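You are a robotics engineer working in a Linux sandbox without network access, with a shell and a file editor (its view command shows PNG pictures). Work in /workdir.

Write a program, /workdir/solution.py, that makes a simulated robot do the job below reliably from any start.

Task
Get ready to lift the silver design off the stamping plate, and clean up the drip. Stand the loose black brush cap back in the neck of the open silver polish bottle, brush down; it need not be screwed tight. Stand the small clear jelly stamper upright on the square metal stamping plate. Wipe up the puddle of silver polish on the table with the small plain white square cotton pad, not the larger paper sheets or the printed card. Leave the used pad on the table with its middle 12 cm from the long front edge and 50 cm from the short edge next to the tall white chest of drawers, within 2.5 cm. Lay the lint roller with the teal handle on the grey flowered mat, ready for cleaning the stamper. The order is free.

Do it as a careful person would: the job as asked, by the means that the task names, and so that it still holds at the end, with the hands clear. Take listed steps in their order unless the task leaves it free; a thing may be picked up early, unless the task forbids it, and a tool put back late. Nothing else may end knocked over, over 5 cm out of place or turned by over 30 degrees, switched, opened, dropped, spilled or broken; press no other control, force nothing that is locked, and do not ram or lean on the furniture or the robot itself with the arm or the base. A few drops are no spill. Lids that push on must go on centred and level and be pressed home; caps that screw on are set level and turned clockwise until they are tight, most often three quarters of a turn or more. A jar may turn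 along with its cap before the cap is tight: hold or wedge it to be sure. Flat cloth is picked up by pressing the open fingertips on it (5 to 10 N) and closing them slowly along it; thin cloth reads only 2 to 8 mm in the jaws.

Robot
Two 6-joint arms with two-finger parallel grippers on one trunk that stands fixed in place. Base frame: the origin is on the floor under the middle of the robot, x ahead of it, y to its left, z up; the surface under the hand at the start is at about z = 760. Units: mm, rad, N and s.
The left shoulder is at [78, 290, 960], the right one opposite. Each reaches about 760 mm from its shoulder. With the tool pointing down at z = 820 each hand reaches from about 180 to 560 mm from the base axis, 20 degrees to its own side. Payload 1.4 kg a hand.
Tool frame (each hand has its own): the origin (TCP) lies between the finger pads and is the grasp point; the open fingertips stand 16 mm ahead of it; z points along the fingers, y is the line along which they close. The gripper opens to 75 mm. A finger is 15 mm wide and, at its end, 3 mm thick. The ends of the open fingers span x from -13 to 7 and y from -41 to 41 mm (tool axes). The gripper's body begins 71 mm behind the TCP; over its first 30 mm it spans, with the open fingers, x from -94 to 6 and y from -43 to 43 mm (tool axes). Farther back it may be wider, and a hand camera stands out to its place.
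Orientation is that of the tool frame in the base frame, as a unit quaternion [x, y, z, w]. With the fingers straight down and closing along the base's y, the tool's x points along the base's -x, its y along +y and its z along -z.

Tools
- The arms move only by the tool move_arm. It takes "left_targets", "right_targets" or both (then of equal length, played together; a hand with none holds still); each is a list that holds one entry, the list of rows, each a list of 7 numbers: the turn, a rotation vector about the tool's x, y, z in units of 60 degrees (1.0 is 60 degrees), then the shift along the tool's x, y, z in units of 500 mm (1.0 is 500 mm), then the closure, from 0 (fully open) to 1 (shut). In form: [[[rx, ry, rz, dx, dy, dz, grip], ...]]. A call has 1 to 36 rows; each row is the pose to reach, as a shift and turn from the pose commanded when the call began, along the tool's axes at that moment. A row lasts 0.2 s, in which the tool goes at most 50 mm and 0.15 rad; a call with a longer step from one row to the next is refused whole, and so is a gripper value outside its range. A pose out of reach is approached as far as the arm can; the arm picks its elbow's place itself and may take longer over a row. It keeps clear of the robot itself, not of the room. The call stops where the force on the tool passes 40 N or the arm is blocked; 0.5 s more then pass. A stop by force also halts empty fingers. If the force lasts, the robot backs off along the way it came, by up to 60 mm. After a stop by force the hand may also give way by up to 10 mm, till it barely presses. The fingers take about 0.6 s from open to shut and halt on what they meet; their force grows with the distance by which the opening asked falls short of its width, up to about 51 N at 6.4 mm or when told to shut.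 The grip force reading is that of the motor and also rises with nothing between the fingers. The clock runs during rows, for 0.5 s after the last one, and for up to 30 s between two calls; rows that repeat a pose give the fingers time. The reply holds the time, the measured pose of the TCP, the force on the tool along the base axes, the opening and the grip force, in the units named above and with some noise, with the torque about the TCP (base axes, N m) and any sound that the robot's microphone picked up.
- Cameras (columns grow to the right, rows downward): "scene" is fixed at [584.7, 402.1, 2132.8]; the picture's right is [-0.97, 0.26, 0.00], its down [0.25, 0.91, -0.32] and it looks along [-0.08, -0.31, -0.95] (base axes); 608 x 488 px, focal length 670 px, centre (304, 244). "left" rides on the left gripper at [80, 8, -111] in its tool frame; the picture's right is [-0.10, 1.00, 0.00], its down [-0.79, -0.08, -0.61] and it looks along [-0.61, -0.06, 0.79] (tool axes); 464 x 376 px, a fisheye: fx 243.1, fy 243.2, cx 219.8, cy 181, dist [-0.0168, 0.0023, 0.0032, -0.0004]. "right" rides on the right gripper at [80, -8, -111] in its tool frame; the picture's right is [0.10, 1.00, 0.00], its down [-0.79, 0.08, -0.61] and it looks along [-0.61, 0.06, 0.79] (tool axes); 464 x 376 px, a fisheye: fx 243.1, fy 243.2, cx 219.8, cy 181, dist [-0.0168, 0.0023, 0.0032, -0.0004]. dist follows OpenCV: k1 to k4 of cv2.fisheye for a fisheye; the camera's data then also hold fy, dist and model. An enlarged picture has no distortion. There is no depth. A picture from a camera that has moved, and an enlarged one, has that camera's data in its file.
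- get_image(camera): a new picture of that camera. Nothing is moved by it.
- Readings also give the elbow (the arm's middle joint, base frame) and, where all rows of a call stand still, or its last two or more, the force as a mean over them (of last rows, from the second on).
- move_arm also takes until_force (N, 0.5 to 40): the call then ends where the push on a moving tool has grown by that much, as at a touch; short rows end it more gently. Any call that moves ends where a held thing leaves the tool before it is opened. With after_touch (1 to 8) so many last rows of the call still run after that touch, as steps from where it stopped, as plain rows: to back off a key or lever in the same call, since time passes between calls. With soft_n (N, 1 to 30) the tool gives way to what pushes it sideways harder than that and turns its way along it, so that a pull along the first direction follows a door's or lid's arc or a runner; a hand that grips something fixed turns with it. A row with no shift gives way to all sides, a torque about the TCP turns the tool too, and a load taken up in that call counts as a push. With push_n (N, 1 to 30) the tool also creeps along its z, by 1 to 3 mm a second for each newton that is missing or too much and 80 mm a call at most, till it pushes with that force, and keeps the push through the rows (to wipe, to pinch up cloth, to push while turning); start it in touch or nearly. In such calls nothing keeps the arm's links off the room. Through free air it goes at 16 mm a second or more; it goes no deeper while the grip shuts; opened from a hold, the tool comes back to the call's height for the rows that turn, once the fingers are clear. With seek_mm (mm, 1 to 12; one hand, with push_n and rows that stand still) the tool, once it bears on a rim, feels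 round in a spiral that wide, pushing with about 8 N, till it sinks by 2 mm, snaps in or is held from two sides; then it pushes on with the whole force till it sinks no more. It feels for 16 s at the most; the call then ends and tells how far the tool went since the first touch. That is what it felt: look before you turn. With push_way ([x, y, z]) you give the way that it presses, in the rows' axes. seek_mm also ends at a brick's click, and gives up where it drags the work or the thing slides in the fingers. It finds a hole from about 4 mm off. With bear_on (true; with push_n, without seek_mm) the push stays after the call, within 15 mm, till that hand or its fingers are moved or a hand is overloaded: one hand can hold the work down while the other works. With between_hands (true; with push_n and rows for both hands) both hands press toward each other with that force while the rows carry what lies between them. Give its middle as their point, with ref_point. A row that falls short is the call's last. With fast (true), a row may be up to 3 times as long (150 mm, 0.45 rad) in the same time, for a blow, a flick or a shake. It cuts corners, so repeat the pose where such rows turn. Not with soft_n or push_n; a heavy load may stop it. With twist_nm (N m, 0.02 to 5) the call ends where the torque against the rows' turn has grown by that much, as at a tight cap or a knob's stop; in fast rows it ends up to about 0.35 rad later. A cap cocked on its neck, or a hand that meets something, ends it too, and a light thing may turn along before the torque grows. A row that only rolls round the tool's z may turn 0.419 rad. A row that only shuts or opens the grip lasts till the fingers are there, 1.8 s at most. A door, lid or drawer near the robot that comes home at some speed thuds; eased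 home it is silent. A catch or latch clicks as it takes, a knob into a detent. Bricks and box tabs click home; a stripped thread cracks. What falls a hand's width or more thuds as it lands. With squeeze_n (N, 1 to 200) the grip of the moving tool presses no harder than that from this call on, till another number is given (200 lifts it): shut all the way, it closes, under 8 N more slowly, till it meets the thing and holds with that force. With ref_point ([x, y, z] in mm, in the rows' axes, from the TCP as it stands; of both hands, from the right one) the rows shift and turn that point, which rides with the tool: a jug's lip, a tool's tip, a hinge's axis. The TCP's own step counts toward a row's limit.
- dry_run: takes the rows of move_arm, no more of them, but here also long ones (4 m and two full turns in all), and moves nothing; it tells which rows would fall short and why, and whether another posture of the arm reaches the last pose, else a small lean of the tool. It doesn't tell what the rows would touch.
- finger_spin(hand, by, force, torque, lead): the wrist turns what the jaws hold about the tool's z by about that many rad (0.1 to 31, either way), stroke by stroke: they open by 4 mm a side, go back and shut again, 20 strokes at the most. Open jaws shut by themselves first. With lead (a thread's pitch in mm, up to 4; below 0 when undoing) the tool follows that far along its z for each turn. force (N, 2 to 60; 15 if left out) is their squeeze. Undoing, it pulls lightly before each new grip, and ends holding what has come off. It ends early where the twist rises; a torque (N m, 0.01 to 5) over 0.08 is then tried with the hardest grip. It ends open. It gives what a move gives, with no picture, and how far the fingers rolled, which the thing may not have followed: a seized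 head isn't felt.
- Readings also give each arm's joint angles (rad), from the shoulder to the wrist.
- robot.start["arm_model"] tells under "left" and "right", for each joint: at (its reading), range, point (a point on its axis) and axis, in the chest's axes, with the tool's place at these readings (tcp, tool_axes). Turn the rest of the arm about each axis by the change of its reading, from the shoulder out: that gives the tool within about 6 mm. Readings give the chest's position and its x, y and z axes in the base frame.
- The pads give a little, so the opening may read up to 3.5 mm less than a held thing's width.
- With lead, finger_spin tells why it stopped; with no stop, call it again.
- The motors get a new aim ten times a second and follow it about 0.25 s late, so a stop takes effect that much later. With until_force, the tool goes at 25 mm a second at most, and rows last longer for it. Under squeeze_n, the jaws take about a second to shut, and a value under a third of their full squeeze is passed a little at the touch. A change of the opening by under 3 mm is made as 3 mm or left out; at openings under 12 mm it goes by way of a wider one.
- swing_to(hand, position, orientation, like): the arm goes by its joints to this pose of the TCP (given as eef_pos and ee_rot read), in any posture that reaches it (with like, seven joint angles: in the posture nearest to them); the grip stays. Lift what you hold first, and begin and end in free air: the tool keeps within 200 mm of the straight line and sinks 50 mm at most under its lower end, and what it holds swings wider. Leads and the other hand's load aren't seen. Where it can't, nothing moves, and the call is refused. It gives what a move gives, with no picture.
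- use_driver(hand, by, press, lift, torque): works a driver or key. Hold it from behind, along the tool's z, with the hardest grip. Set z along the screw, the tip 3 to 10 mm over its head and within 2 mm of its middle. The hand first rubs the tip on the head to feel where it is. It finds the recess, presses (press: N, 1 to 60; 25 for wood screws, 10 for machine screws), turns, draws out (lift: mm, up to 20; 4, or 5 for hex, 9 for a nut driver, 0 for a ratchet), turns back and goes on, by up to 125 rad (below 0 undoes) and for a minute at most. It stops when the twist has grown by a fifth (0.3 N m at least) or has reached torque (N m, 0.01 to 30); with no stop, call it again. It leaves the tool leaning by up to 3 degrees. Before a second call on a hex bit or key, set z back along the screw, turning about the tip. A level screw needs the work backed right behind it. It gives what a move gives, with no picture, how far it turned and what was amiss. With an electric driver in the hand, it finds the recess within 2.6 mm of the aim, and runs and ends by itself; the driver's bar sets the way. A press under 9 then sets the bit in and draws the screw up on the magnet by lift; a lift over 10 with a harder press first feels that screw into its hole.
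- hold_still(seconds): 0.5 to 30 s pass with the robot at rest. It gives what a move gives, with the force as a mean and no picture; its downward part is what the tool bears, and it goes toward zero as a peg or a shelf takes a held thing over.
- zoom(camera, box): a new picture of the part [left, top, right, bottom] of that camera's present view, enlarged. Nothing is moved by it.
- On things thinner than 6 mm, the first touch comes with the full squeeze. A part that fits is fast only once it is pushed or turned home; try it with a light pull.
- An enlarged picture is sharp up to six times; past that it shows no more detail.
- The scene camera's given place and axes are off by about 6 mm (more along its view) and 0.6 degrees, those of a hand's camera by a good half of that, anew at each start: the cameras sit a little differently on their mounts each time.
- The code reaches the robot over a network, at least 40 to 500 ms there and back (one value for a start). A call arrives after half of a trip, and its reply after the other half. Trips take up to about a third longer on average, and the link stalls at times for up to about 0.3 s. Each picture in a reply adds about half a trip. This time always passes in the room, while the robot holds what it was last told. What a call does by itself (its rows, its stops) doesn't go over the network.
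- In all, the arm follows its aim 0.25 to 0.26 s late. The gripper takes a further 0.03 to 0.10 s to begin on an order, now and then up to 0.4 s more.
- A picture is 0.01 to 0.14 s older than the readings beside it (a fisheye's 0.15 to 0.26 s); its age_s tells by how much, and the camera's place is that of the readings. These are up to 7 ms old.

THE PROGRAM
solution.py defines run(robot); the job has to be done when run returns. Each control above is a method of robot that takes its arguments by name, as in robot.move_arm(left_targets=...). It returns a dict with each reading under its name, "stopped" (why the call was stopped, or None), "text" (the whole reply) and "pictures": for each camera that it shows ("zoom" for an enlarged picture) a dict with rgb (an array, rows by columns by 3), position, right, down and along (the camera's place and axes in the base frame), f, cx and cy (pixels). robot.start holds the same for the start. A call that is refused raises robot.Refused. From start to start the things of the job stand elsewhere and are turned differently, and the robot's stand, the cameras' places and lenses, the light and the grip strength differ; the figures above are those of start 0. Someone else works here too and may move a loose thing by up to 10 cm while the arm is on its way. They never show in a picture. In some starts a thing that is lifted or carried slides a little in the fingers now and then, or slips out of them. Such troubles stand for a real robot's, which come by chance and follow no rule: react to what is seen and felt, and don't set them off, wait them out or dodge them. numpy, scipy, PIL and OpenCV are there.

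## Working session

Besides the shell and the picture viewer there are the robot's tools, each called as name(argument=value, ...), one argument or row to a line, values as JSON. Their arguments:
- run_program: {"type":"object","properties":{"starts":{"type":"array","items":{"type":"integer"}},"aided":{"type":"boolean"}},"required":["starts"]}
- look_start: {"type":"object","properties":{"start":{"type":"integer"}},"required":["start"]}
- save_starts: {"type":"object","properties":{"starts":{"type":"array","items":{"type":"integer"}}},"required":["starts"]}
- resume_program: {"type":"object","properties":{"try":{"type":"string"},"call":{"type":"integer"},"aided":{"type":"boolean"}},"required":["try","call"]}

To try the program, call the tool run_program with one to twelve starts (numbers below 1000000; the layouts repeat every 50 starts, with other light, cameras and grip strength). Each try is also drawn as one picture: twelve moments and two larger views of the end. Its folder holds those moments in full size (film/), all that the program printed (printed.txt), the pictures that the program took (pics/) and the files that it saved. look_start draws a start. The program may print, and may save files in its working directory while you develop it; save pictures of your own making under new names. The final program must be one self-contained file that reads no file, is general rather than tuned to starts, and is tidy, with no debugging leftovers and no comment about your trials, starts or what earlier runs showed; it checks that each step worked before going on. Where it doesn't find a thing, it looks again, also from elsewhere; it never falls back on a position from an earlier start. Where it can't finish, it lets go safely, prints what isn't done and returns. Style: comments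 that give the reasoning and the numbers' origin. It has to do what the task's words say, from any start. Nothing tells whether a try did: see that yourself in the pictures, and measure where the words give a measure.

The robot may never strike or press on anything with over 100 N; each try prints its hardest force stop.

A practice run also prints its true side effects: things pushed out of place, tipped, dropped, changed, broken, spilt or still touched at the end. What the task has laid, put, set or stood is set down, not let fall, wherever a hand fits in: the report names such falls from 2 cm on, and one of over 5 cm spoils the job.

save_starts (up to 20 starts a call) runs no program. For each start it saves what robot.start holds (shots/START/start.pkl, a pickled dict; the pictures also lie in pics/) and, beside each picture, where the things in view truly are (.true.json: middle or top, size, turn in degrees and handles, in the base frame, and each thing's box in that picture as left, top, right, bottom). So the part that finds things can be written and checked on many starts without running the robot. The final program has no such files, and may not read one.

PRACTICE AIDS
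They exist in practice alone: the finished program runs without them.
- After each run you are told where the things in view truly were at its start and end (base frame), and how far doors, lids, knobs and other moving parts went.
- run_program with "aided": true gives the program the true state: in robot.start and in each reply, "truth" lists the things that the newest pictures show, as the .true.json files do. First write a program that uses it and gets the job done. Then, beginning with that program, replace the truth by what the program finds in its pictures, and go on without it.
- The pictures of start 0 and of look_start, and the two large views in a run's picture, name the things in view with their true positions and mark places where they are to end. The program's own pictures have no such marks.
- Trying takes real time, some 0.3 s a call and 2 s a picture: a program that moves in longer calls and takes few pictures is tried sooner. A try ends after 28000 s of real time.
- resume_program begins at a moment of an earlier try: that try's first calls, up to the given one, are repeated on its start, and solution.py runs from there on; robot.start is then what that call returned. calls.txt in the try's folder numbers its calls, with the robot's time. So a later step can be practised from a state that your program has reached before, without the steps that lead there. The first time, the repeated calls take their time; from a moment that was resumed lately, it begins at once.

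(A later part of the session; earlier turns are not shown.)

```bash
cd /workdir && python - <<'E'
from ed import *
g='g_errand.py'
cut(g,"        for k, height in enumerate((17, 13","    def feed_brush",'''        def centred(within):
            miss = self.where(s) - at_height(beyond * self.away, 0)
            return miss[2] < 8 and np.linalg.norm(miss[:2]) < within

        for k, height in enumerate((17, 13, 10, 8, 7, 6, 5.5, 5, 4.5, 4, 3.5, 3, 3, 3, 3, 3)):
            within = 0.35 + 0.035 * k
            self.steer(s, min(height, self.where(s)[2]), beyond)
            if k == 1 or centred(within):
                self.look_at_grip()
            if centred(within + 0.1):
                return

''')
cut(g,"    def deliver(self):\n        \"\"\"Pushed down",None,'''    def take_from_rim(self):
        self.steer(CAP_LENGTH, 0)
        self.base = at_height(self.bottle, NECK_Z + CAP_LENGTH) - self.goal[1] @ self.TOP, self.goal[1]
        self.grasp()
        self.arm.glide(self.arm.pose()[0] + 48 * UP)
        self.arm.locate()
        self.look_at_grip()

    def deliver(self):
        """Lets the cap go just over the rim, brush inside; it sinks the last centimetre by itself.

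        Pushed down, it would catch on the rim and drag the bottle. On the rim it stands 6 mm higher.
        """
        self.bottle = self.survey[BOTTLE]
        for again in range(4):
            if again:
                self.take_from_rim()
            self.sight_bottle()
            self.feed_brush()
            self.hover(CAP_LENGTH)
            self.let_go()
            if self.top_height() < SEATED_Z + 3:
                return
        raise Trouble("the brush cap stays on the bottle's rim")
''')
sub('c_arm.py','''    def jaws(self, opening, **options):''','''    def withdraw(self):
        """Goes up, as far as it can reach, and parks."""
        p, R = self.pose()
        with contextlib.suppress(Trouble):
            self.rise(50)
        with contextlib.suppress(Trouble):
            self.swing([self.solve(raised(self, p, 130), R)[0]])
        self.park()

    def jaws(self, opening, **options):''')
h='h_job.py'
cut(h,"        arm = action.arm\n        try:","    def cap_is_in",'''        try:
            action.run()
        finally:
            with contextlib.suppress(Trouble):
                action.release()
            action.arm.withdraw()

''')
cut(h,"        That corner is beyond","    # -- the steps",'''        That corner is beyond the scene camera's picture, so the right hand looks at it, from where
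        it also sees the mat and thus knows its own place. It looks at the front edge, too, where
        the robot's stand hides that from the scene camera.
        """
        arm, scene, back = self.arms[0], [self.mat.scene.picture()], heading(np.pi)
        x = self.mat.centre[0] - 220
        front = (table_edge(scene, np.array([x, -250, TABLE_Z]), back, 200)
                 or table_edge(scene, np.array([x, -520, TABLE_Z]), back, 80))
        goal = None
        try:
            for dx, dy, z, lean in ((-230, -430, 1000, 0.15), (-260, -480, 1020, 0.2), (-280, -400, 1060, 0.25)):
                p = at_height(self.mat.centre + [dx, dy, 0], z)
                arm.swing([arm.aside(300, 400, 0.5), arm.solve(p, leaning(-0.4, lean))[0]], opening=OPEN)
                self.robot.hold_still(seconds=0.5)
                picture = arm.picture()
                located = self.mat.locate(picture, 12) or self.mat.locate(picture, 36)
                hand = [located or picture]
                point, out = front or table_edge(hand, np.array([x, -560, TABLE_Z]), back, 60) or (None, None)
                if point is None:
                    continue
                right = np.cross(UP, out)
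                side = table_edge(hand, point - 40 * out + (-500 - point[1]) / right[1] * right, right, 21)
                if side is not None:
                    goal = point - self.FROM_FRONT * out + ((side[0] - point) @ right - self.FROM_SIDE) * right
                    if located:
                        break
        finally:
            arm.park()
        if goal is None:
            raise Trouble("the table's corner is not to be seen")
        return goal[:2]

''')
E
sed -n 1,60p src/f_survey.py >/dev/null; cat t48.py; cat t19.py
```

```text
from data import *
import os
for run in sys.argv[1:]:
    V=dev.views(run,M);c=tag(V,'mat')[0].extra['centre'];line=run;last=None
    for w in tag(V,'wideplan'):
        pl=Plan([w],at_height(c+[-270,-70,0],760),(110,260),1.);x,sc=PAD.find(pl,2)[0]
        if last is not None and np.linalg.norm(x[:2]-last)<1: continue
        last=x[:2];inn=block(x,0,0,(22,22))[0](pl.points)<=0;dd=block(x,0,0,(27.5,27.5))[0](pl.points);ring=(dd>4)&(dd<10);H,W=dd.shape
        sh=np.log(pl.view.rgb+1.);r=np.median(sh[inn],0)-np.median(sh[ring],0)
        tint=pl.blurred(sh[...,2]-sh[...,0],.8);tint-=cv2.resize(ndimage.median_filter(tint[::4,::4],17),(W,H))
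        ok=(dd>3)&(np.arange(H)[:,None]>60)&(np.arange(H)[:,None]<H-30)
        bead=broad((tint>.055)&(tint<.2)&ok,1).sum();film=broad((tint>.02)&(tint<.2)&ok,1).sum()
        line+=f' | {np.exp(r.mean()):.3f} b{bead:.0f} f{film-bead:.0f}'+('' if sc>.6 else '?')
    print(line)
from t18 import *
import copy
mat,V,c,yaw,T,m0,W=fake(RUNS[1]);S0=Survey(mat,None)
class R: pass
def arms():
    r=R();r.start=pickle.load(open('shots/2/start.pkl','rb'));return [Arm(r,s) for s in ('right','left')]
A=arms();bare0=None
def shifted(s):
    T={}
    for cam in ['scene','left','right']:
        for o in json.load(open(f'shots/{s}/pics/000_{cam}.true.json'))['things']: T[o['name']]=o
    m=np.array(T['flowered work mat']['centre']);d=(m-c)*[1,1,0]
    S=copy.copy(S0);S.mat=copy.copy(S0.mat);S.mat.centre=c+d
    S.places={k:(None if v is None else v+np.r_[d[:2],0][:len(v)]) for k,v in S0.places.items()}
    S.stands=[x+d[:2] for x in S0.stands];S.clutter=[((lambda f:lambda p:f(p-d))(f),t) for f,t in S0.clutter]
    S.near=copy.copy(S0.near);S.near.points=S0.near.points+d
    S.places[BOTTLE]=np.array(T['silver stamping polish']['centre'][:2]);S.places[STAMPER]=np.array(T['jelly stamper']['centre'][:2])
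    # the pale patches of the old picture stay, which only makes it harder
    if 'lint roller' in T:
        a=np.array(T['lint roller']['centre']);b=np.array(T['sticky roll']['centre']) if 'sticky roll' in T else None
        y=np.arctan2(*(b-a)[1::-1]) if b is not None else np.radians(T['lint roller']['yaw']);S.places[ROLLER]=np.r_[a[:2],y]
    else: del S.places[ROLLER]
    return S,m
for s in map(int,sys.argv[1:]) if sys.argv[1:] else range(30):
    S,m=shifted(s);line=f'{s:2d} {m[:2].astype(int)}'
    for E in (CapErrand,StamperErrand,RollerErrand):
        if S[E.SHAPE] is None: continue
        t=time.time()
        try:
            e=E(A,S);R_=compose(e.goal,e.grip)[1];line+=f' | {e.arm.side[0]} {e.cost:.1f} lean {np.degrees(np.arccos(-R_[2,2])):.0f}'
            if E is RollerErrand: line+=f' s {e.grip[0][0]:.0f} at {(e.goal[0]-m)[:2].round()} {np.degrees(np.arctan2(e.goal[1][1,0],e.goal[1][0,0])):.0f} n {len(e.targets[2])}'
        except Trouble as x: line+=' | NONE'
        line+=f' {time.time()-t:.0f}s'
        if E is CapErrand: S.places[CAPPED]=S[BOTTLE];del S.places[BOTTLE],S.places[CAP]
        if E is StamperErrand: S.places[STAMPER]=S[PLATE][:2]
    print(line,flush=True)
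```

```bash
cd /workdir && cat > t51.py <<'E'
from data import *
ims=[]
for run,ks in (('040_start1',(0,1,-1)),('040_start8',(0,1,-1)),('040_start5',(0,-2,-1)),('040_start3',(0,-1))):
    V=dev.views(run,M);c=tag(V,'mat')[0].extra['centre'];W=tag(V,'wideplan')
    for k in ks:
        w=W[k];pts=grid(at_height(c+[-255,-100,0],760),(90,200),1.);im=w.sample(pts)
        sh=np.log(im+12.);t=cv2.GaussianBlur(np.float32(sh[...,2]-sh[...,0]),(0,0),1.5);t-=cv2.resize(ndimage.median_filter(t[::5,::5],19),t.shape[::-1])
        ims.append(label(np.vstack([bright(im,.8),np.dstack([np.uint8(np.clip(t*1500+60,0,255))]*3)]),f"{run} {w.extra['n']}"))
save('v/a.png',tile(ims,4))
E
python t51.py
```

```text
(no output)
```

View /workdir/v/a.png

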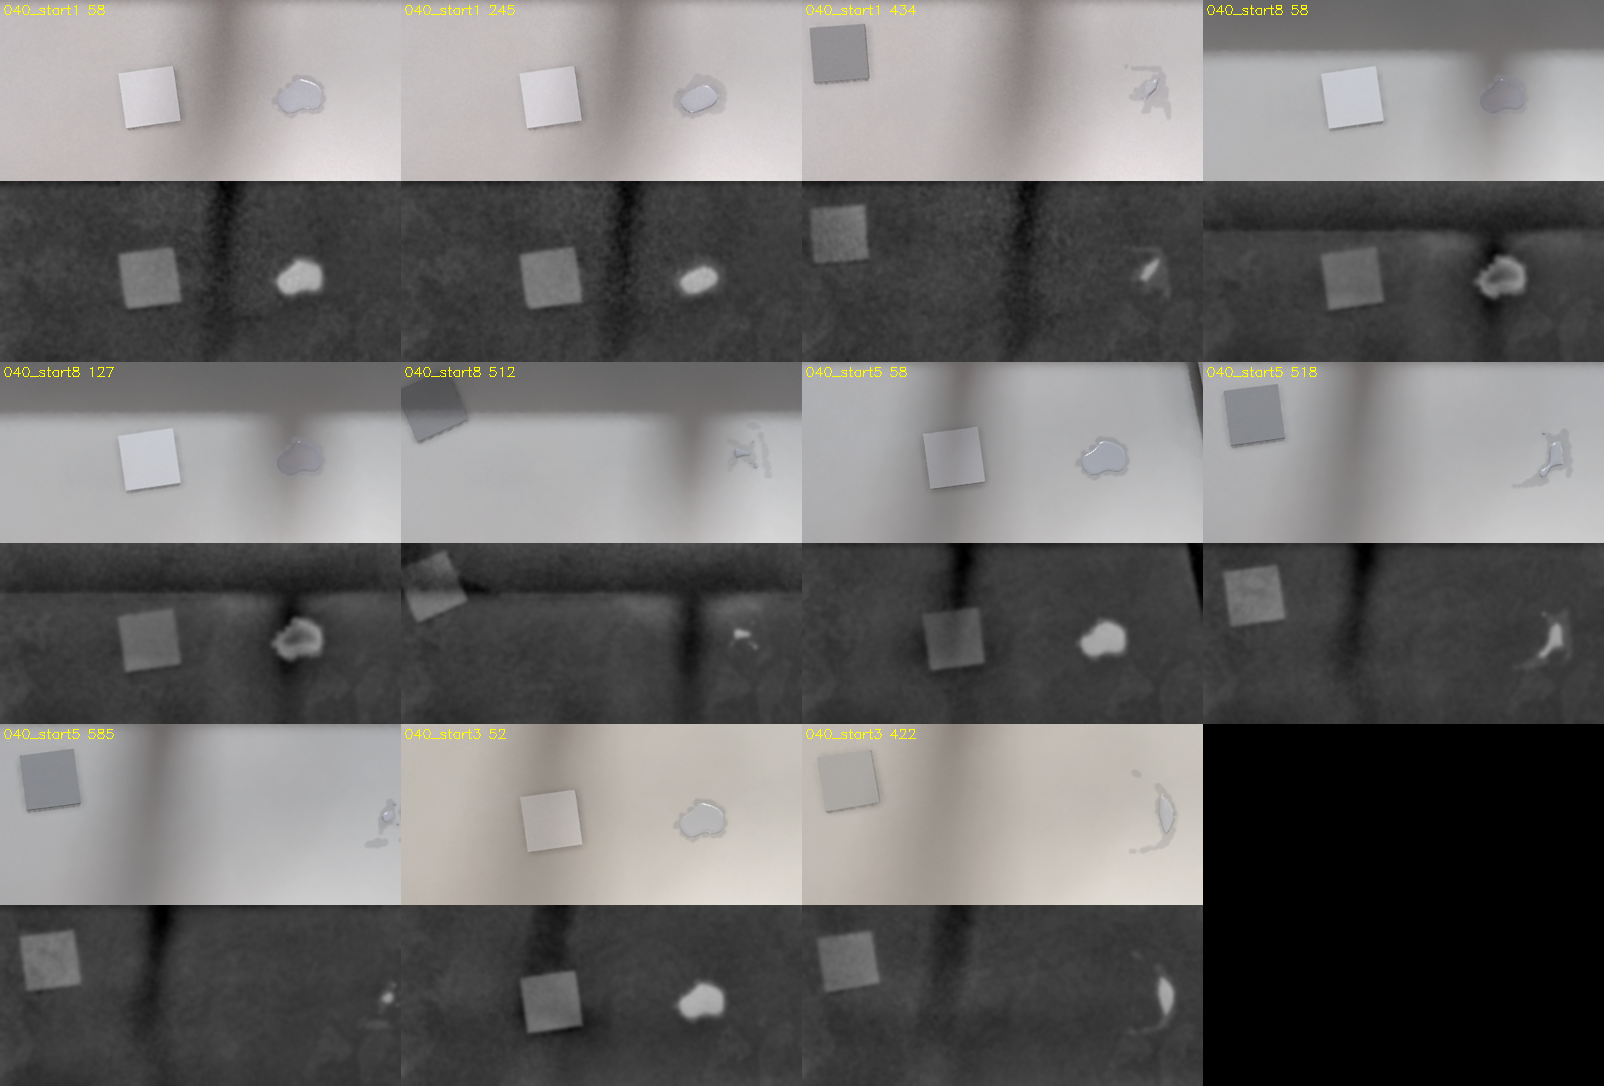

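```bash
cd /workdir && ls runs | tr '\n' ' '; echo; cat t47.py; ls *.py | tr '\n' ' '; for r in runs/02[7-9]_* runs/03[0-8]_*; do echo "$r: $(head -c 120 $r/printed.txt | head -2 | tr '\n' ' ')"; done | cut -c1-150
```

```text
003_start2 004_start2 005_start2 006_start0 006_start1 006_start2 006_start3 006_start4 006_start5 007_start1 008_start1 009_start4 010_start1 010_start4 011_start1 012_start1 012_start4 013_start1 014_start1 015_start1 015_start4 016_start1 016_start4 017_start1 017_start4 018_start1 018_start4 019_start27 019_start8 020_start27 020_start8 021_start27 021_start8 022_start27 022_start8 023_start27 023_start8 024_start8 025_start8 026_start0 026_start10 026_start11 026_start14 026_start17 026_start2 026_start23 026_start25 026_start28 026_start3 026_start5 026_start7 027_start1 027_start8 028_start1 028_start13 028_start19 028_start4 028_start6 028_start9 029_start1 029_start13 029_start19 029_start4 029_start6 029_start9 030_start1 030_start13 030_start6 030_start9 031_start1 031_start6 031_start9 032_start1 032_start6 032_start9 033_start0 033_start1 033_start13 033_start19 033_start2 033_start4 033_start6 033_start9 034_start1 034_start8 035_start1 036_start1 037_start1 037_start4 037_start8 038_start1 039_start0 039_start1 039_start13 039_start19 039_start3 039_start4 039_start5 039_start6 039_start8 039_start9 040_start1 040_start3 040_start5 040_start8 041_start1 041_start13 041_start3 041_start8 
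from data import *
ims=[]
for s,k in ((1,-1),(3,-1),(5,-2),(5,-1),(8,0),(8,-1)):
    V=dev.views(f'040_start{s}',M);c=tag(V,'mat')[0].extra['centre'];w=tag(V,'wideplan')[k]
    im=w.sample(grid(at_height(c+[-270,-110,0],760),(100,220),.7));ims.append(label(np.uint8(np.clip((im-np.median(im))*2.5+150,0,255)),f'{s} {k}'))
save('v/a.png',tile(ims,2))
data.py dev.py devrun.py ed.py exp1.py exp10.py exp2.py exp3.py exp4.py exp5.py exp6.py exp7.py exp8.py exp9.py feas.py kin0.py lay.py lib.py loc0.py ov.py show.py side.py solution.py t1.py t10.py t11.py t12.py t13.py t14.py t15.py t16.py t17.py t18.py t19.py t2.py t20.py t21.py t22.py t23.py t24.py t25.py t26.py t27.py t28.py t29.py t3.py t30.py t31.py t32.py t33.py t34.py t35.py t36.py t37.py t38.py t39.py t4.py t40.py t41.py t42.py t43.py t44.py t45.py t46.py t47.py t48.py t49.py t5.py t50.py t51.py t6.py t7.py t8.py t9.py tools.py vis0.py runs/027_start1: Could not stand the brush cap in the bottle this time: the open bottle is not where it was Could not stand the brush cap
runs/027_start8: Could not stand the brush cap in the bottle this time: the brush cap has turned in the fingers Could not stand the brush
runs/028_start1: Traceback (most recent call last):   File "<frozen runpy>", line 203, in _run_module_as_main 
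runs/028_start13: Traceback (most recent call last):   File "<frozen runpy>", line 203, in _run_module_as_main 
runs/028_start19: Traceback (most recent call last):   File "<frozen runpy>", line 203, in _run_module_as_main 
runs/028_start4: Traceback (most recent call last):   File "<frozen runpy>", line 203, in _run_module_as_main 
runs/028_start6: Traceback (most recent call last):   File "<frozen runpy>", line 203, in _run_module_as_main 
runs/028_start9: Traceback (most recent call last):   File "<frozen runpy>", line 203, in _run_module_as_main 
runs/029_start1: dab Trouble('the cotton pad is not where it was') 
runs/029_start13: hard Refused('row 1 steps farther than a row can; nothing moved') 
runs/029_start19: slide+dab Trouble('the cotton pad is not where it was') 
runs/029_start4: held 
runs/029_start6: fast Trouble('the cotton pad is not where it was') 
runs/029_start9: light 
runs/030_start1: sides Refused('row 1 steps farther than a row can; nothing moved') 
runs/030_start13: long Refused('row 1 steps farther than a row can; nothing moved') 
runs/030_start6: strokes 
runs/030_start9: spiral 
runs/031_start1: 1 1 
runs/031_start6: 1 5 
runs/031_start9: 5 2 
runs/032_start1: 1 5 
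runs/032_start6: 1 10 Trouble('neither arm can slide the pad along its way') 
runs/032_start9: 3 20 
runs/033_start0: 1 1.5 3 
runs/033_start1: 1 3 None 
runs/033_start13: 9 5 None 
runs/033_start19: 1 5 1.5 
runs/033_start2: 7 2 pinch 
runs/033_start4: 1 7 None 
runs/033_start6: 4 5 None 
runs/033_start9: 1 5 None 
runs/034_start1: 
runs/034_start8: 
runs/035_start1: 
runs/036_start1: 
runs/037_start1: 
runs/037_start4: 
runs/037_start8: 
runs/038_start1: 
```

```bash
cd /workdir && cat exp7.py; for r in runs/031_* runs/032_* runs/033_*; do echo "== $r"; head -c 400 $r/printed.txt; done | head -60; cat > t52.py <<'E'
from data import *
import os
ims=[]
for run in sys.argv[1:]:
    V=[v for v in dev.views(run,M) if v.tag[0]=='m' and v.tag!='mat']
    for v in V[1:4]:
        im=cv2.resize(v.rgb,None,fx=.55,fy=.55,interpolation=cv2.INTER_AREA).astype(float)
        ims.append(label(np.uint8(np.clip((im-np.median(im))*2.2+150,0,255)),f"{run} {v.tag} {open(f'runs/{run}/printed.txt').readline().strip()}"))
save('v/a.png',tile(ims,5))
E
python t52.py 029_start1 029_start4 029_start6 029_start9 029_start19 030_start6 030_start9 031_start1 031_start6 031_start9 033_start0 033_start1 033_start13 033_start19 033_start2 033_start4 033_start6 033_start9
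```

```text
import os,devrun,dev,pickle;from devrun import M,log,ST
globals().update({k:v for k,v in M.__dict__.items() if not k.startswith('__') and k not in('run','print')})
def run(robot):
    s=int(os.getcwd().split('start')[-1]);robot=ST['r']=dev.Rec(robot);arms=[Arm(robot,x) for x in('right','left')];rng=np.random.default_rng(1);out=[]
    for a in arms: a.park()
    for a in arms:
        for trial in range(3):
            while True:
                p=np.array([rng.uniform(420,620),-a.sign*rng.uniform(-80,180),885]);R=leaning(rng.uniform(-3.14,3.14),rng.uniform(-.96,.96))
                if np.isfinite(stretch(a,p-15*UP,R)) and clearance(hand_shape(a,75),(p-25*UP)[None],R[None],[(TABLE[0],822)])[0]>0: break
            a.swing([a.aside(300,400,.5),a.solve(p+40*UP,R)[0],a.solve(p,R)[0]])
            for d in ([0,0,0],[1.5,-1,0],[0,0,-6],[0,0,-5],[-1,-1,0],[0,0,8],[0,0,-15]):
                p=p+d;E=[]
                for k in range(9):
                    a.shift(p,R,step={1:1,8:2,4:4}[s]);h,Q=a.pose();E.append(np.r_[h-p,rotvec(Q@R.T)*1e3,(a.solve(p,R)[0]-a.joints())*1e3,a.lag()*1e3,a.band*1e3])
                    if np.linalg.norm(h-p)<.45: break
                out.append((a.side,trial,d,np.array(E),a.joints()))
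            a.swing([a.solve(p+70*UP,R)[0]])
        a.park()
    pickle.dump(out,open('settle.pkl','wb'))
== runs/031_start1
1 1
== runs/031_start6
1 5
== runs/031_start9
5 2
== runs/032_start1
1 5
== runs/032_start6
1 10
Trouble('neither arm can slide the pad along its way')
== runs/032_start9
3 20
== runs/033_start0
1 1.5 3
== runs/033_start1
1 3 None
== runs/033_start13
9 5 None
== runs/033_start19
1 5 1.5
== runs/033_start2
7 2 pinch
== runs/033_start4
1 7 None
== runs/033_start6
4 5 None
== runs/033_start9
1 5 None
```

View /workdir/v/a.png

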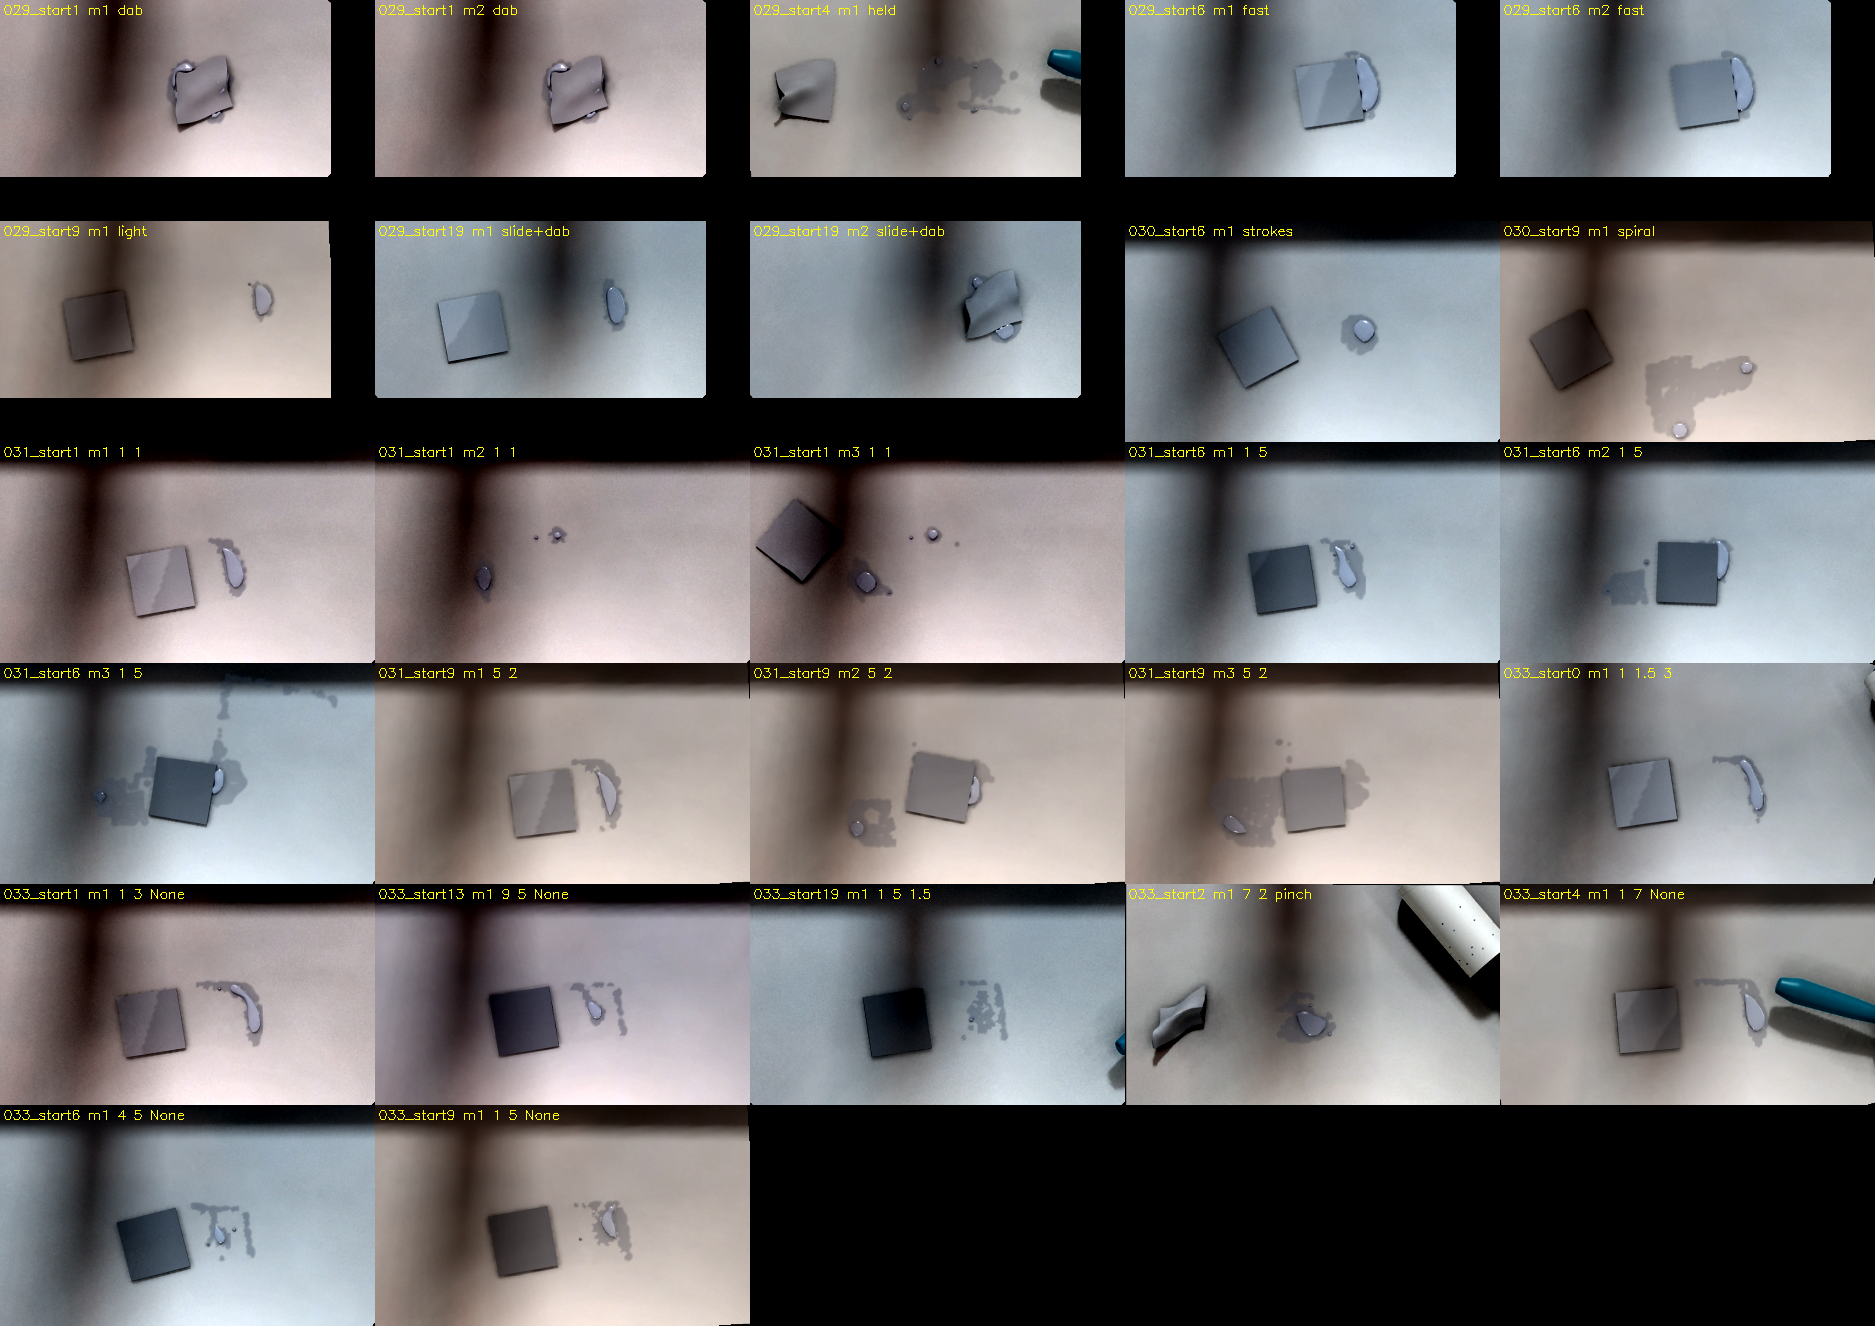

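```bash
cd /workdir && cat > t53.py <<'E'
from data import *
ims=[]
for run in sys.argv[1:]:
    V=[v for v in dev.views(run,M) if v.tag=='fit' and v.extra['name']==PAD.name and v.extra['reach']==10]
    c=tag(dev.views(run,M),'mat')[0].extra['centre']
    V=[v for v in V if np.linalg.norm(v.extra['x'][:2]-c[:2]-[-249,0])<110][:5]
    for v in V:
        x=v.extra['x'];im=v.sample(grid(lifted(x,761),(55,55),.35)).astype(float)
        ims.append(label(np.uint8(np.clip((im-np.median(im))*1.6+150,0,255)),f"{run} {v.extra['n']} {(x[:2]-c[:2]-[-249,0]).round()}"))
    ims+=[0*ims[0]]*(5-len(V))
save('v/a.png',tile(ims,5))
E
python t53.py 040_start1 040_start3 040_start5 040_start8; python - <<'E'
import dev,numpy as np
np.set_printoptions(precision=1,suppress=True,linewidth=200)
for run,a,b in (('040_start1',388,407),('040_start3',317,340)):
    C=dev.calls(run)
    for n in range(a,b):
        name,kw,r=C[n]
        if name=='move_arm':
            side='left' if 'left_targets' in kw else 'right';rows=np.array(kw[side+'_targets'][0])
            print(run,n,len(rows),rows[-1,3:6]*500,'t',r['time'],'dt',round(r['time']-[c[2]['time'] for c in C[:n] if 'time' in c[2]][-1],1),r[side+'_eef_pos'],r[side+'_contact_force'])
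    print([t['name'] for t in C[b][2].get('truth',C[b-1][2].get('truth',[]))][:40])
E
```

```text
040_start1 389 8 [0. 0. 0.] t 500.6 dt 2.5 [343.5, -93.1, 781.1] [0.2, -1.4, 4.0]
040_start1 390 16 [56.7 54.5  3.7] t 504.4 dt 3.8 [343.5, -16.7, 782.1] [-2.6, -5.4, 2.7]
040_start1 394 23 [79.3 76.9  4.9] t 511.4 dt 5.9 [345.8, 93.1, 783.6] [-4.4, -7.3, 3.1]
040_start1 398 36 [-109.4 -142.2   -8.1] t 521.3 dt 8.8 [334.6, -46.8, 783.4] [2.0, 4.9, 7.5]
040_start1 399 24 [-76.4 -94.2  -6.2] t 526.8 dt 5.5 [316.8, -177.3, 782.0] [1.6, 5.5, 7.6]
040_start1 403 8 [ -7.9 -37.5  -2. ] t 530.6 dt 2.7 [300.4, -213.4, 781.9] [3.6, 4.4, 6.6]
['polish brush cap', 'silver stamping polish', 'jelly stamper', 'penguin stamping plate', 'cotton pad', 'table front strip', 'lint roller', 'flowered work mat', 'blue stamping polish', 'polish brush cap', 'white stamping polish', 'polish brush cap', 'gel polish bottle', 'polish brush cap', 'black stamping polish', 'polish brush cap']
040_start3 318 8 [0. 0. 0.] t 479.1 dt 2.8 [398.3, -65.7, 787.9] [-2.3, 3.5, 4.0]
040_start3 319 16 [-66.7  44.2  -5.9] t 482.9 dt 3.8 [409.1, -12.3, 788.2] [4.5, -6.4, 4.9]
040_start3 323 6 [-19.6  22.2  -2.2] t 486.8 dt 2.8 [406.3, 17.7, 787.6] [3.4, -5.0, 7.2]
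040_start3 327 24 [-88.2  72.3  -8.2] t 494.3 dt 6.4 [401.2, 130.2, 784.8] [3.4, -3.6, 8.0]
040_start3 331 36 [153.2 -90.8   8.3] t 503.8 dt 8.4 [370.3, -15.7, 787.3] [-3.3, 4.8, 3.5]
040_start3 332 23 [ 99.9 -57.5   5.8] t 509.0 dt 5.2 [361.0, -132.1, 791.6] [-3.6, 6.4, 2.5]
040_start3 336 8 [ 38.4 -12.2   1.9] t 512.8 dt 2.7 [352.3, -172.5, 793.1] [-4.4, 7.8, 3.5]
['polish brush cap', 'silver stamping polish', 'jelly stamper', 'penguin stamping plate', 'cotton pad', 'table front strip', 'lint roller', 'flowered work mat', 'blue stamping polish', 'polish brush cap', 'white stamping polish', 'polish brush cap', 'gel polish bottle', 'polish brush cap', 'sticky roll', 'black stamping polish']
```

View /workdir/v/a.png

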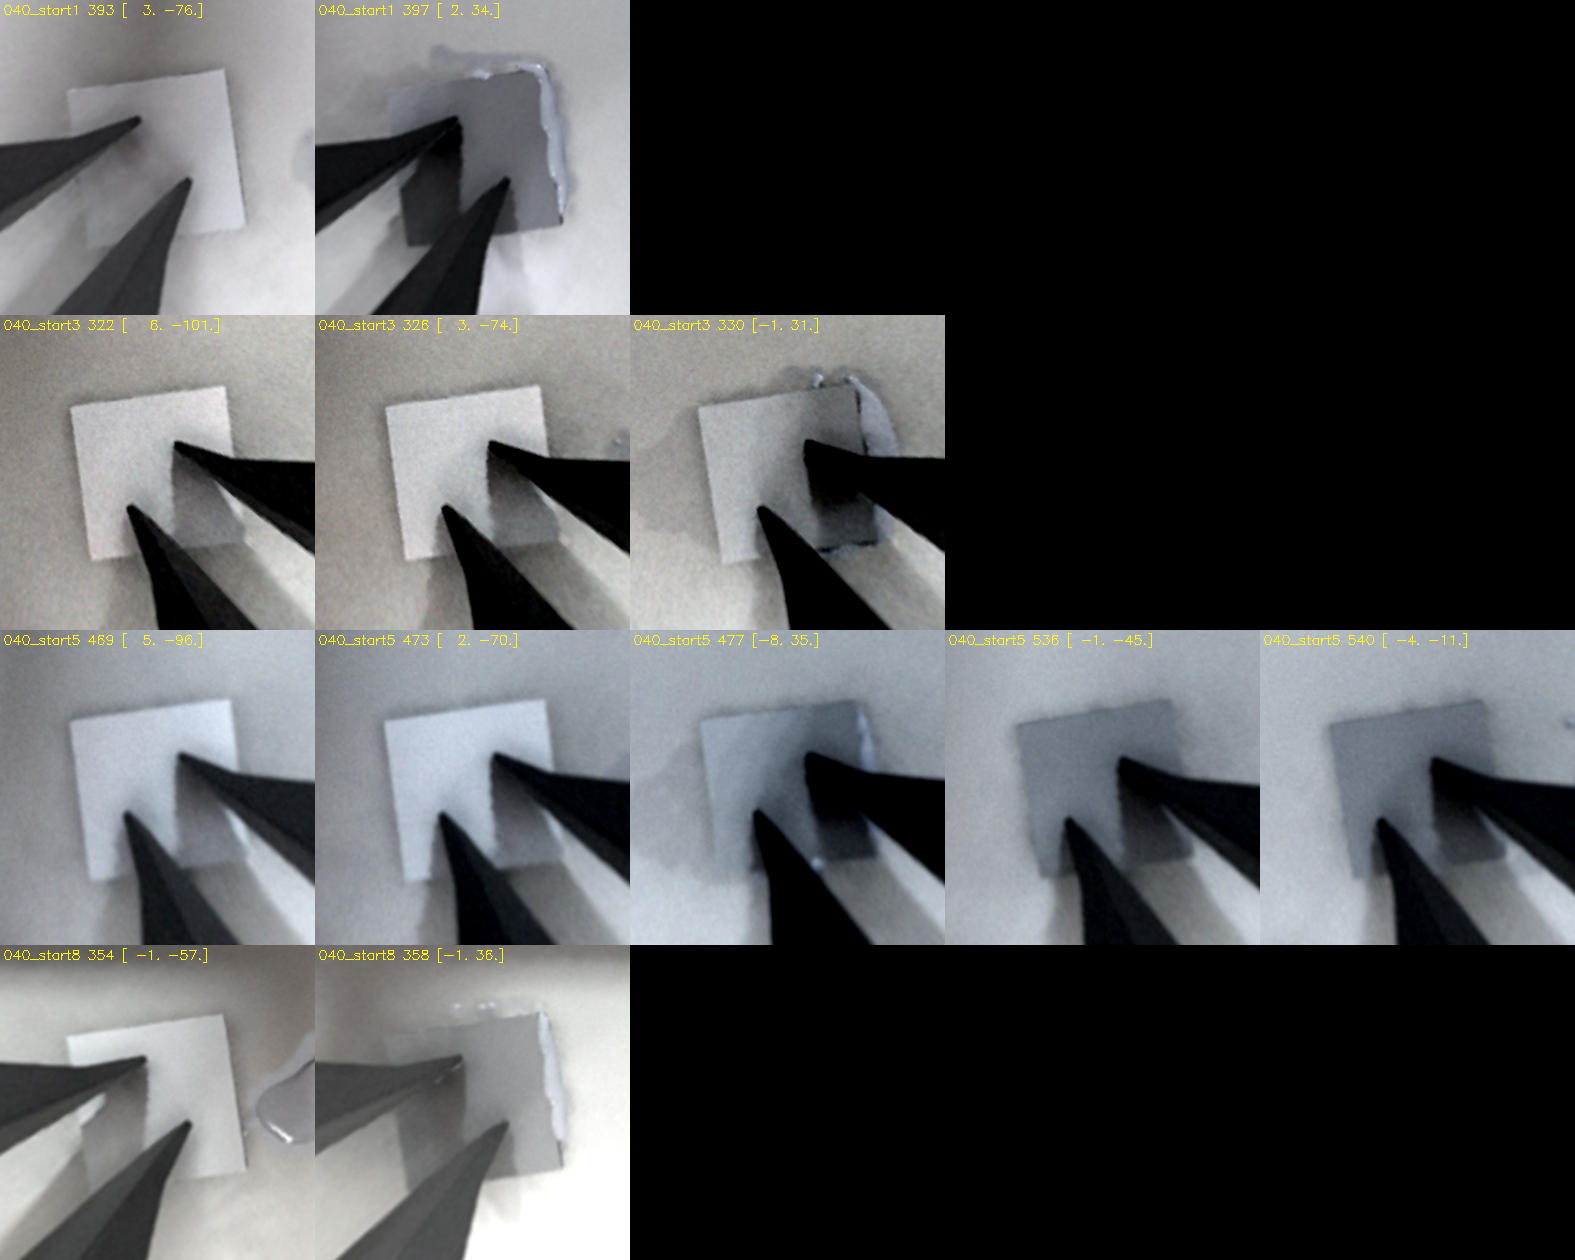

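```bash
cd /workdir && cat > t54.py <<'E'
from data import *
import os
def measure(rgb,step=.5):
    H,W=rgb.shape[:2];sh=np.log(rgb+1.);t=cv2.GaussianBlur(np.float32(sh[...,2]-sh[...,0]),(0,0),1.2);t-=cv2.resize(ndimage.median_filter(t[::6,::6],23),(W,H))
    return sh,t
def stats(v):
    c=v.hit(np.array(v.size/2),760);half=np.array(v.rgb.shape[:2])*.25-1;pl=Plan([v],c,half,.5);x,sc=PAD.find(pl,2)[0]
    sh,t=measure(pl.view.rgb);dd=block(x,0,0,(27.5,27.5))[0](pl.points);inn=block(x,0,0,(22,22))[0](pl.points)<=0;ring=(dd>4)&(dd<10)
    ok=(dd>1.5)&ndimage.minimum_filter(pl.seen,21,mode='constant')
    return np.exp((np.median(sh[inn],0)-np.median(sh[ring],0)).mean()),t,ok,sc
for run in sys.argv[1:]:
    V=[v for v in dev.views(run,M) if v.tag[0]=='m' and v.tag!='mat'];line=f"{run:12s}{open(f'runs/{run}/printed.txt').readline().strip()[:14]:14s}"
    for k,v in enumerate(V):
        r,t,ok,sc=stats(v)
        if k==0:
            L,n=ndimage.label(broad((t>.04)&ok&(t<.25),3));big=L==np.argmax(np.bincount(L.ravel())[1:])+1;top=np.median(t[big])
        bead=broad((t>.62*top)&(t<2.2*top)&ok,1).sum()/4
        line+=f' | {r:.2f} {bead:4.0f}'+(' ' if sc>.55 else '?')
    print(line)
E
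python t54.py 029_start6 029_start9 029_start19 030_start6 030_start9 031_start1 031_start6 031_start9 032_start1 032_start6 032_start9 033_start0 033_start1 033_start13 033_start19 033_start4 033_start6 033_start9; python t48.py 040_start1 040_start3 040_start5 040_start8; cat exp6.py | head -50
```

```text
029_start6  fast           | 1.25 1099  | 0.95  556  | 0.92  569?
029_start9  light          | 1.27 1099  | 0.82  293 
029_start19 slide+dab      | 1.16 1010  | 0.94  533  | 0.90   58?
030_start6  strokes        | 1.30 1092  | 0.90  273 
030_start9  spiral         | 1.31 1103  | 0.80  182 
031_start1  1 1            | 1.29 1104  | 0.96  432  | 1.27  340? | 0.93  338  | 0.96  239  | 0.93  263  | 0.93  222 
031_start6  1 5            | 1.30 1090  | 0.74  349  | 0.76  246  | 0.77  212  | 0.81  258  | 0.80  141  | 0.80   26 
031_start9  5 2            | 1.31 1103  | 0.89  368  | 0.85  340  | 0.88  230  | 0.87  144  | 0.88  146  | 0.89  118 
032_start1  1 5            | 1.29 1105  | 0.75  130  | 0.77  188  | 0.85   25  | 0.81    0  | 0.84    6 
032_start6  1 10           | 1.30 1096  | 0.91  528  | 1.27  386?
032_start9  3 20           | 1.31 1103  | 0.89  374  | 0.84  282  | 1.00  122? | 0.98  110  | 0.95  139 
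033_start0  1 1.5 3        | 1.27 1090  | 0.95  395 
033_start1  1 3 None       | 1.29 1105  | 0.86  387 
033_start13 9 5 None       | 1.29 1076  | 0.73  131 
033_start19 1 5 1.5        | 1.16  997  | 0.66   21 
033_start4  1 7 None       | 1.16 1132  | 0.83  426 
033_start6  4 5 None       | 1.30 1092  | 0.73   93 
033_start9  1 5 None       | 1.31 1102  | 0.72  227 
040_start1 | 1.174 b1027 f352 | 0.722 b128 f169
040_start3 | 1.132 b1030 f329 | 0.922 b570 f2464? | 0.896 b329 f189
040_start5 | 1.070 b1000 f438 | 0.756 b253 f245 | 0.755 b133 f186
040_start8 | 1.178 b61 f1177 | 0.733 b69 f328?
from exp5 import *
PAD.least_close=0.05
def run(robot):
    try: run_(robot)
    except Exception as e:
        import traceback;log(traceback.format_exc());print(repr(e)[:150])
def run_(robot):
    s=int(os.getcwd().split('start')[-1]);j,a=begin(robot);c=j.mat.centre;S=j.survey
    P=S.puddles()[0].mean(0)[:2];goal=P+[0,-130];st={}
    def measure(t):
        if t!='0':
            st['e'].release();p,R=a.pose();a.swing([a.solve(at_height(p,910),R)[0]]);a.park()
        mid=at_height(P+[-20,10],760);pl=Plan(j.mat.scene.cover(corners(mid,(100,170)),.4),mid,(100,170),.5);dev.keep('m'+t,pl.view)
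        x=PAD.find(pl,3)[0][0];S.places[PAD]=x
        sh=np.log(pl.view.rgb+12.);tint=pl.blurred(sh[...,2]-sh[...,0],1);tint-=np.median(tint)
        ok=(block(x,0,0,(28,28))[0](pl.points)>2)&(j.mat.local(pl.points)[...,0]<-152)&(pl.points[...,1]<P[1]+135)
        m=broad((tint>.04)&ok&(tint<.2),3);L,n=ndimage.label(m);A=[(L==k).sum()/4 for k in range(1,n+1)]
        b=pl.points[L==1+np.argmax(A)].mean(0)[:2] if n else P;log('MEASURE',t,A,'bead',b-P,'pad',x[:2]-P);return b
    def new(op=24,push=4):
        e=st['e']=PadSlide([a],S,[(*goal,5)]);e.OPENING,e.PUSH=op,push;a.swing([a.aside(300,400,.5),a.solve(*e.over(130))[0]],opening=op);e.press();return e
    def go(to,step,tol=5):
        e=st['e']
        for k in range(5):
            way=at_height(to-a.pose()[0][:2],0)
            if np.linalg.norm(way)<tol: break
            a.glide(way,e.R,step,push_n=e.PUSH)
    def snap(t): dev.keep('w'+t,a.enlarged(np.array([a.pose()[0]-15*UP]),90))
    def wait(t):
        for _ in range(int(t/7)): a.play([a.aim]*33,push_n=st['e'].PUSH)
    b=measure('0');push,step,up=VARIANT[s];print(push,step,up)
    if up=='pinch':
        e=new(40,7)
        for op in (34,28,22,16,10,5,0): a.play([a.aim]*2,op,push_n=7)
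        e.release();e.x=np.r_[P-[0,65],0];a.swing([a.solve(*e.over(35))[0]]);a.locate();a.settle(*e.over(push),1.5,3);snap('low')
        for k in range(3): a.glide(np.array([0,33.,0]),e.R,step);snap(str(k))
        e.pressing=True;e.release();snap('up');e.x=np.r_[P-[0,110],0];a.swing([a.solve(*e.over(35))[0]]);a.locate();a.settle(*e.over(8),2,2);a.jaws(30);e.pressing=True
    else:
        e=new(24,push);go(b-[0,70],6,8)
        if up is None: go(P+[0,40],step,12)
        else:
            a.play([(a.aim[0]+up*UP,a.aim[1])]*2);a.glide(at_height(P+[0,44]-a.pose()[0][:2],0),e.R,step)
        snap('0');e.PUSH=1;go(P-[0,30],5,15)
    measure('1')
VARIANT={9:(1,5,None),1:(1,3,None),4:(1,7,None),6:(4,5,None),13:(9,5,None),19:(1,5,1.5),0:(1,1.5,3),2:(7,2,'pinch')}
```

```bash
cd /workdir && cat > t55.py <<'E'
from data import *
ims=[]
for run in sys.argv[1:]:
    V=[v for v in dev.views(run,M) if v.tag[0]=='m' and v.tag!='mat'];ref=cv2.GaussianBlur(V[0].rgb.astype(np.float32),(0,0),1)
    for v in V[1:6]:
        im=cv2.resize(np.clip(150*(cv2.GaussianBlur(v.rgb.astype(np.float32),(0,0),.7)/np.maximum(ref,1))**2.5,0,255),None,fx=.55,fy=.55,interpolation=cv2.INTER_AREA)
        ims.append(label(np.uint8(im),f"{run} {v.tag} {open(f'runs/{run}/printed.txt').readline().strip()}"))
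    ims+=[0*ims[0]]*(-len(ims)%5)
save('v/a.png',tile(ims,5))
E
python t55.py 031_start1 031_start6 031_start9 032_start1 032_start9; grep -h "MEASURE" runs/031_start1/log.txt runs/032_start1/log.txt | cut -c1-150
```

```text
[46] MEASURE 0 [np.float64(1164.25)] bead [0.1 0.4] pad [   0.7 -150. ]
[78] MEASURE 1 [np.float64(517.25)] bead [-5.5 51.9] pad [  6.5 -13.1]
[119] MEASURE 2 [np.float64(45.0), np.float64(209.25)] bead [  3.9 -60.9] pad [ -74.  -132.5]
[158] MEASURE 3 [np.float64(54.5), np.float64(247.75)] bead [  7.2 -54.1] pad [ -30.  -116.9]
[193] MEASURE 4 [np.float64(202.5), np.float64(33.5)] bead [-37.4 -13.4] pad [-3.4  5.1]
[234] MEASURE 5 [np.float64(246.75), np.float64(25.75)] bead [-47.3 -17.7] pad [-8.2  7.5]
[280] MEASURE 6 [np.float64(200.0), np.float64(25.0)] bead [-44.5 -12.1] pad [-10.4  14.1]
[46] MEASURE 0 [np.float64(1162.75)] bead [0.1 0.4] pad [   0.6 -150. ]
[72] MEASURE 1 [np.float64(157.25), np.float64(10.0)] bead [ 5.  43.3] pad [  5.9 -11.6]
[106] MEASURE 2 [np.float64(22.75), np.float64(191.0)] bead [ 39.5 -20. ] pad [-8.1 15.7]
[167] MEASURE 3 [np.float64(16.5), np.float64(103.75)] bead [ 76.9 -10.3] pad [ -57.2 -138. ]
[227] MEASURE 4 [] bead [0. 0.] pad [ -50.2 -134.4]
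[287] MEASURE 5 [np.float64(18.5)] bead [ 74.8 100.2] pad [ -54.3 -136.6]
```

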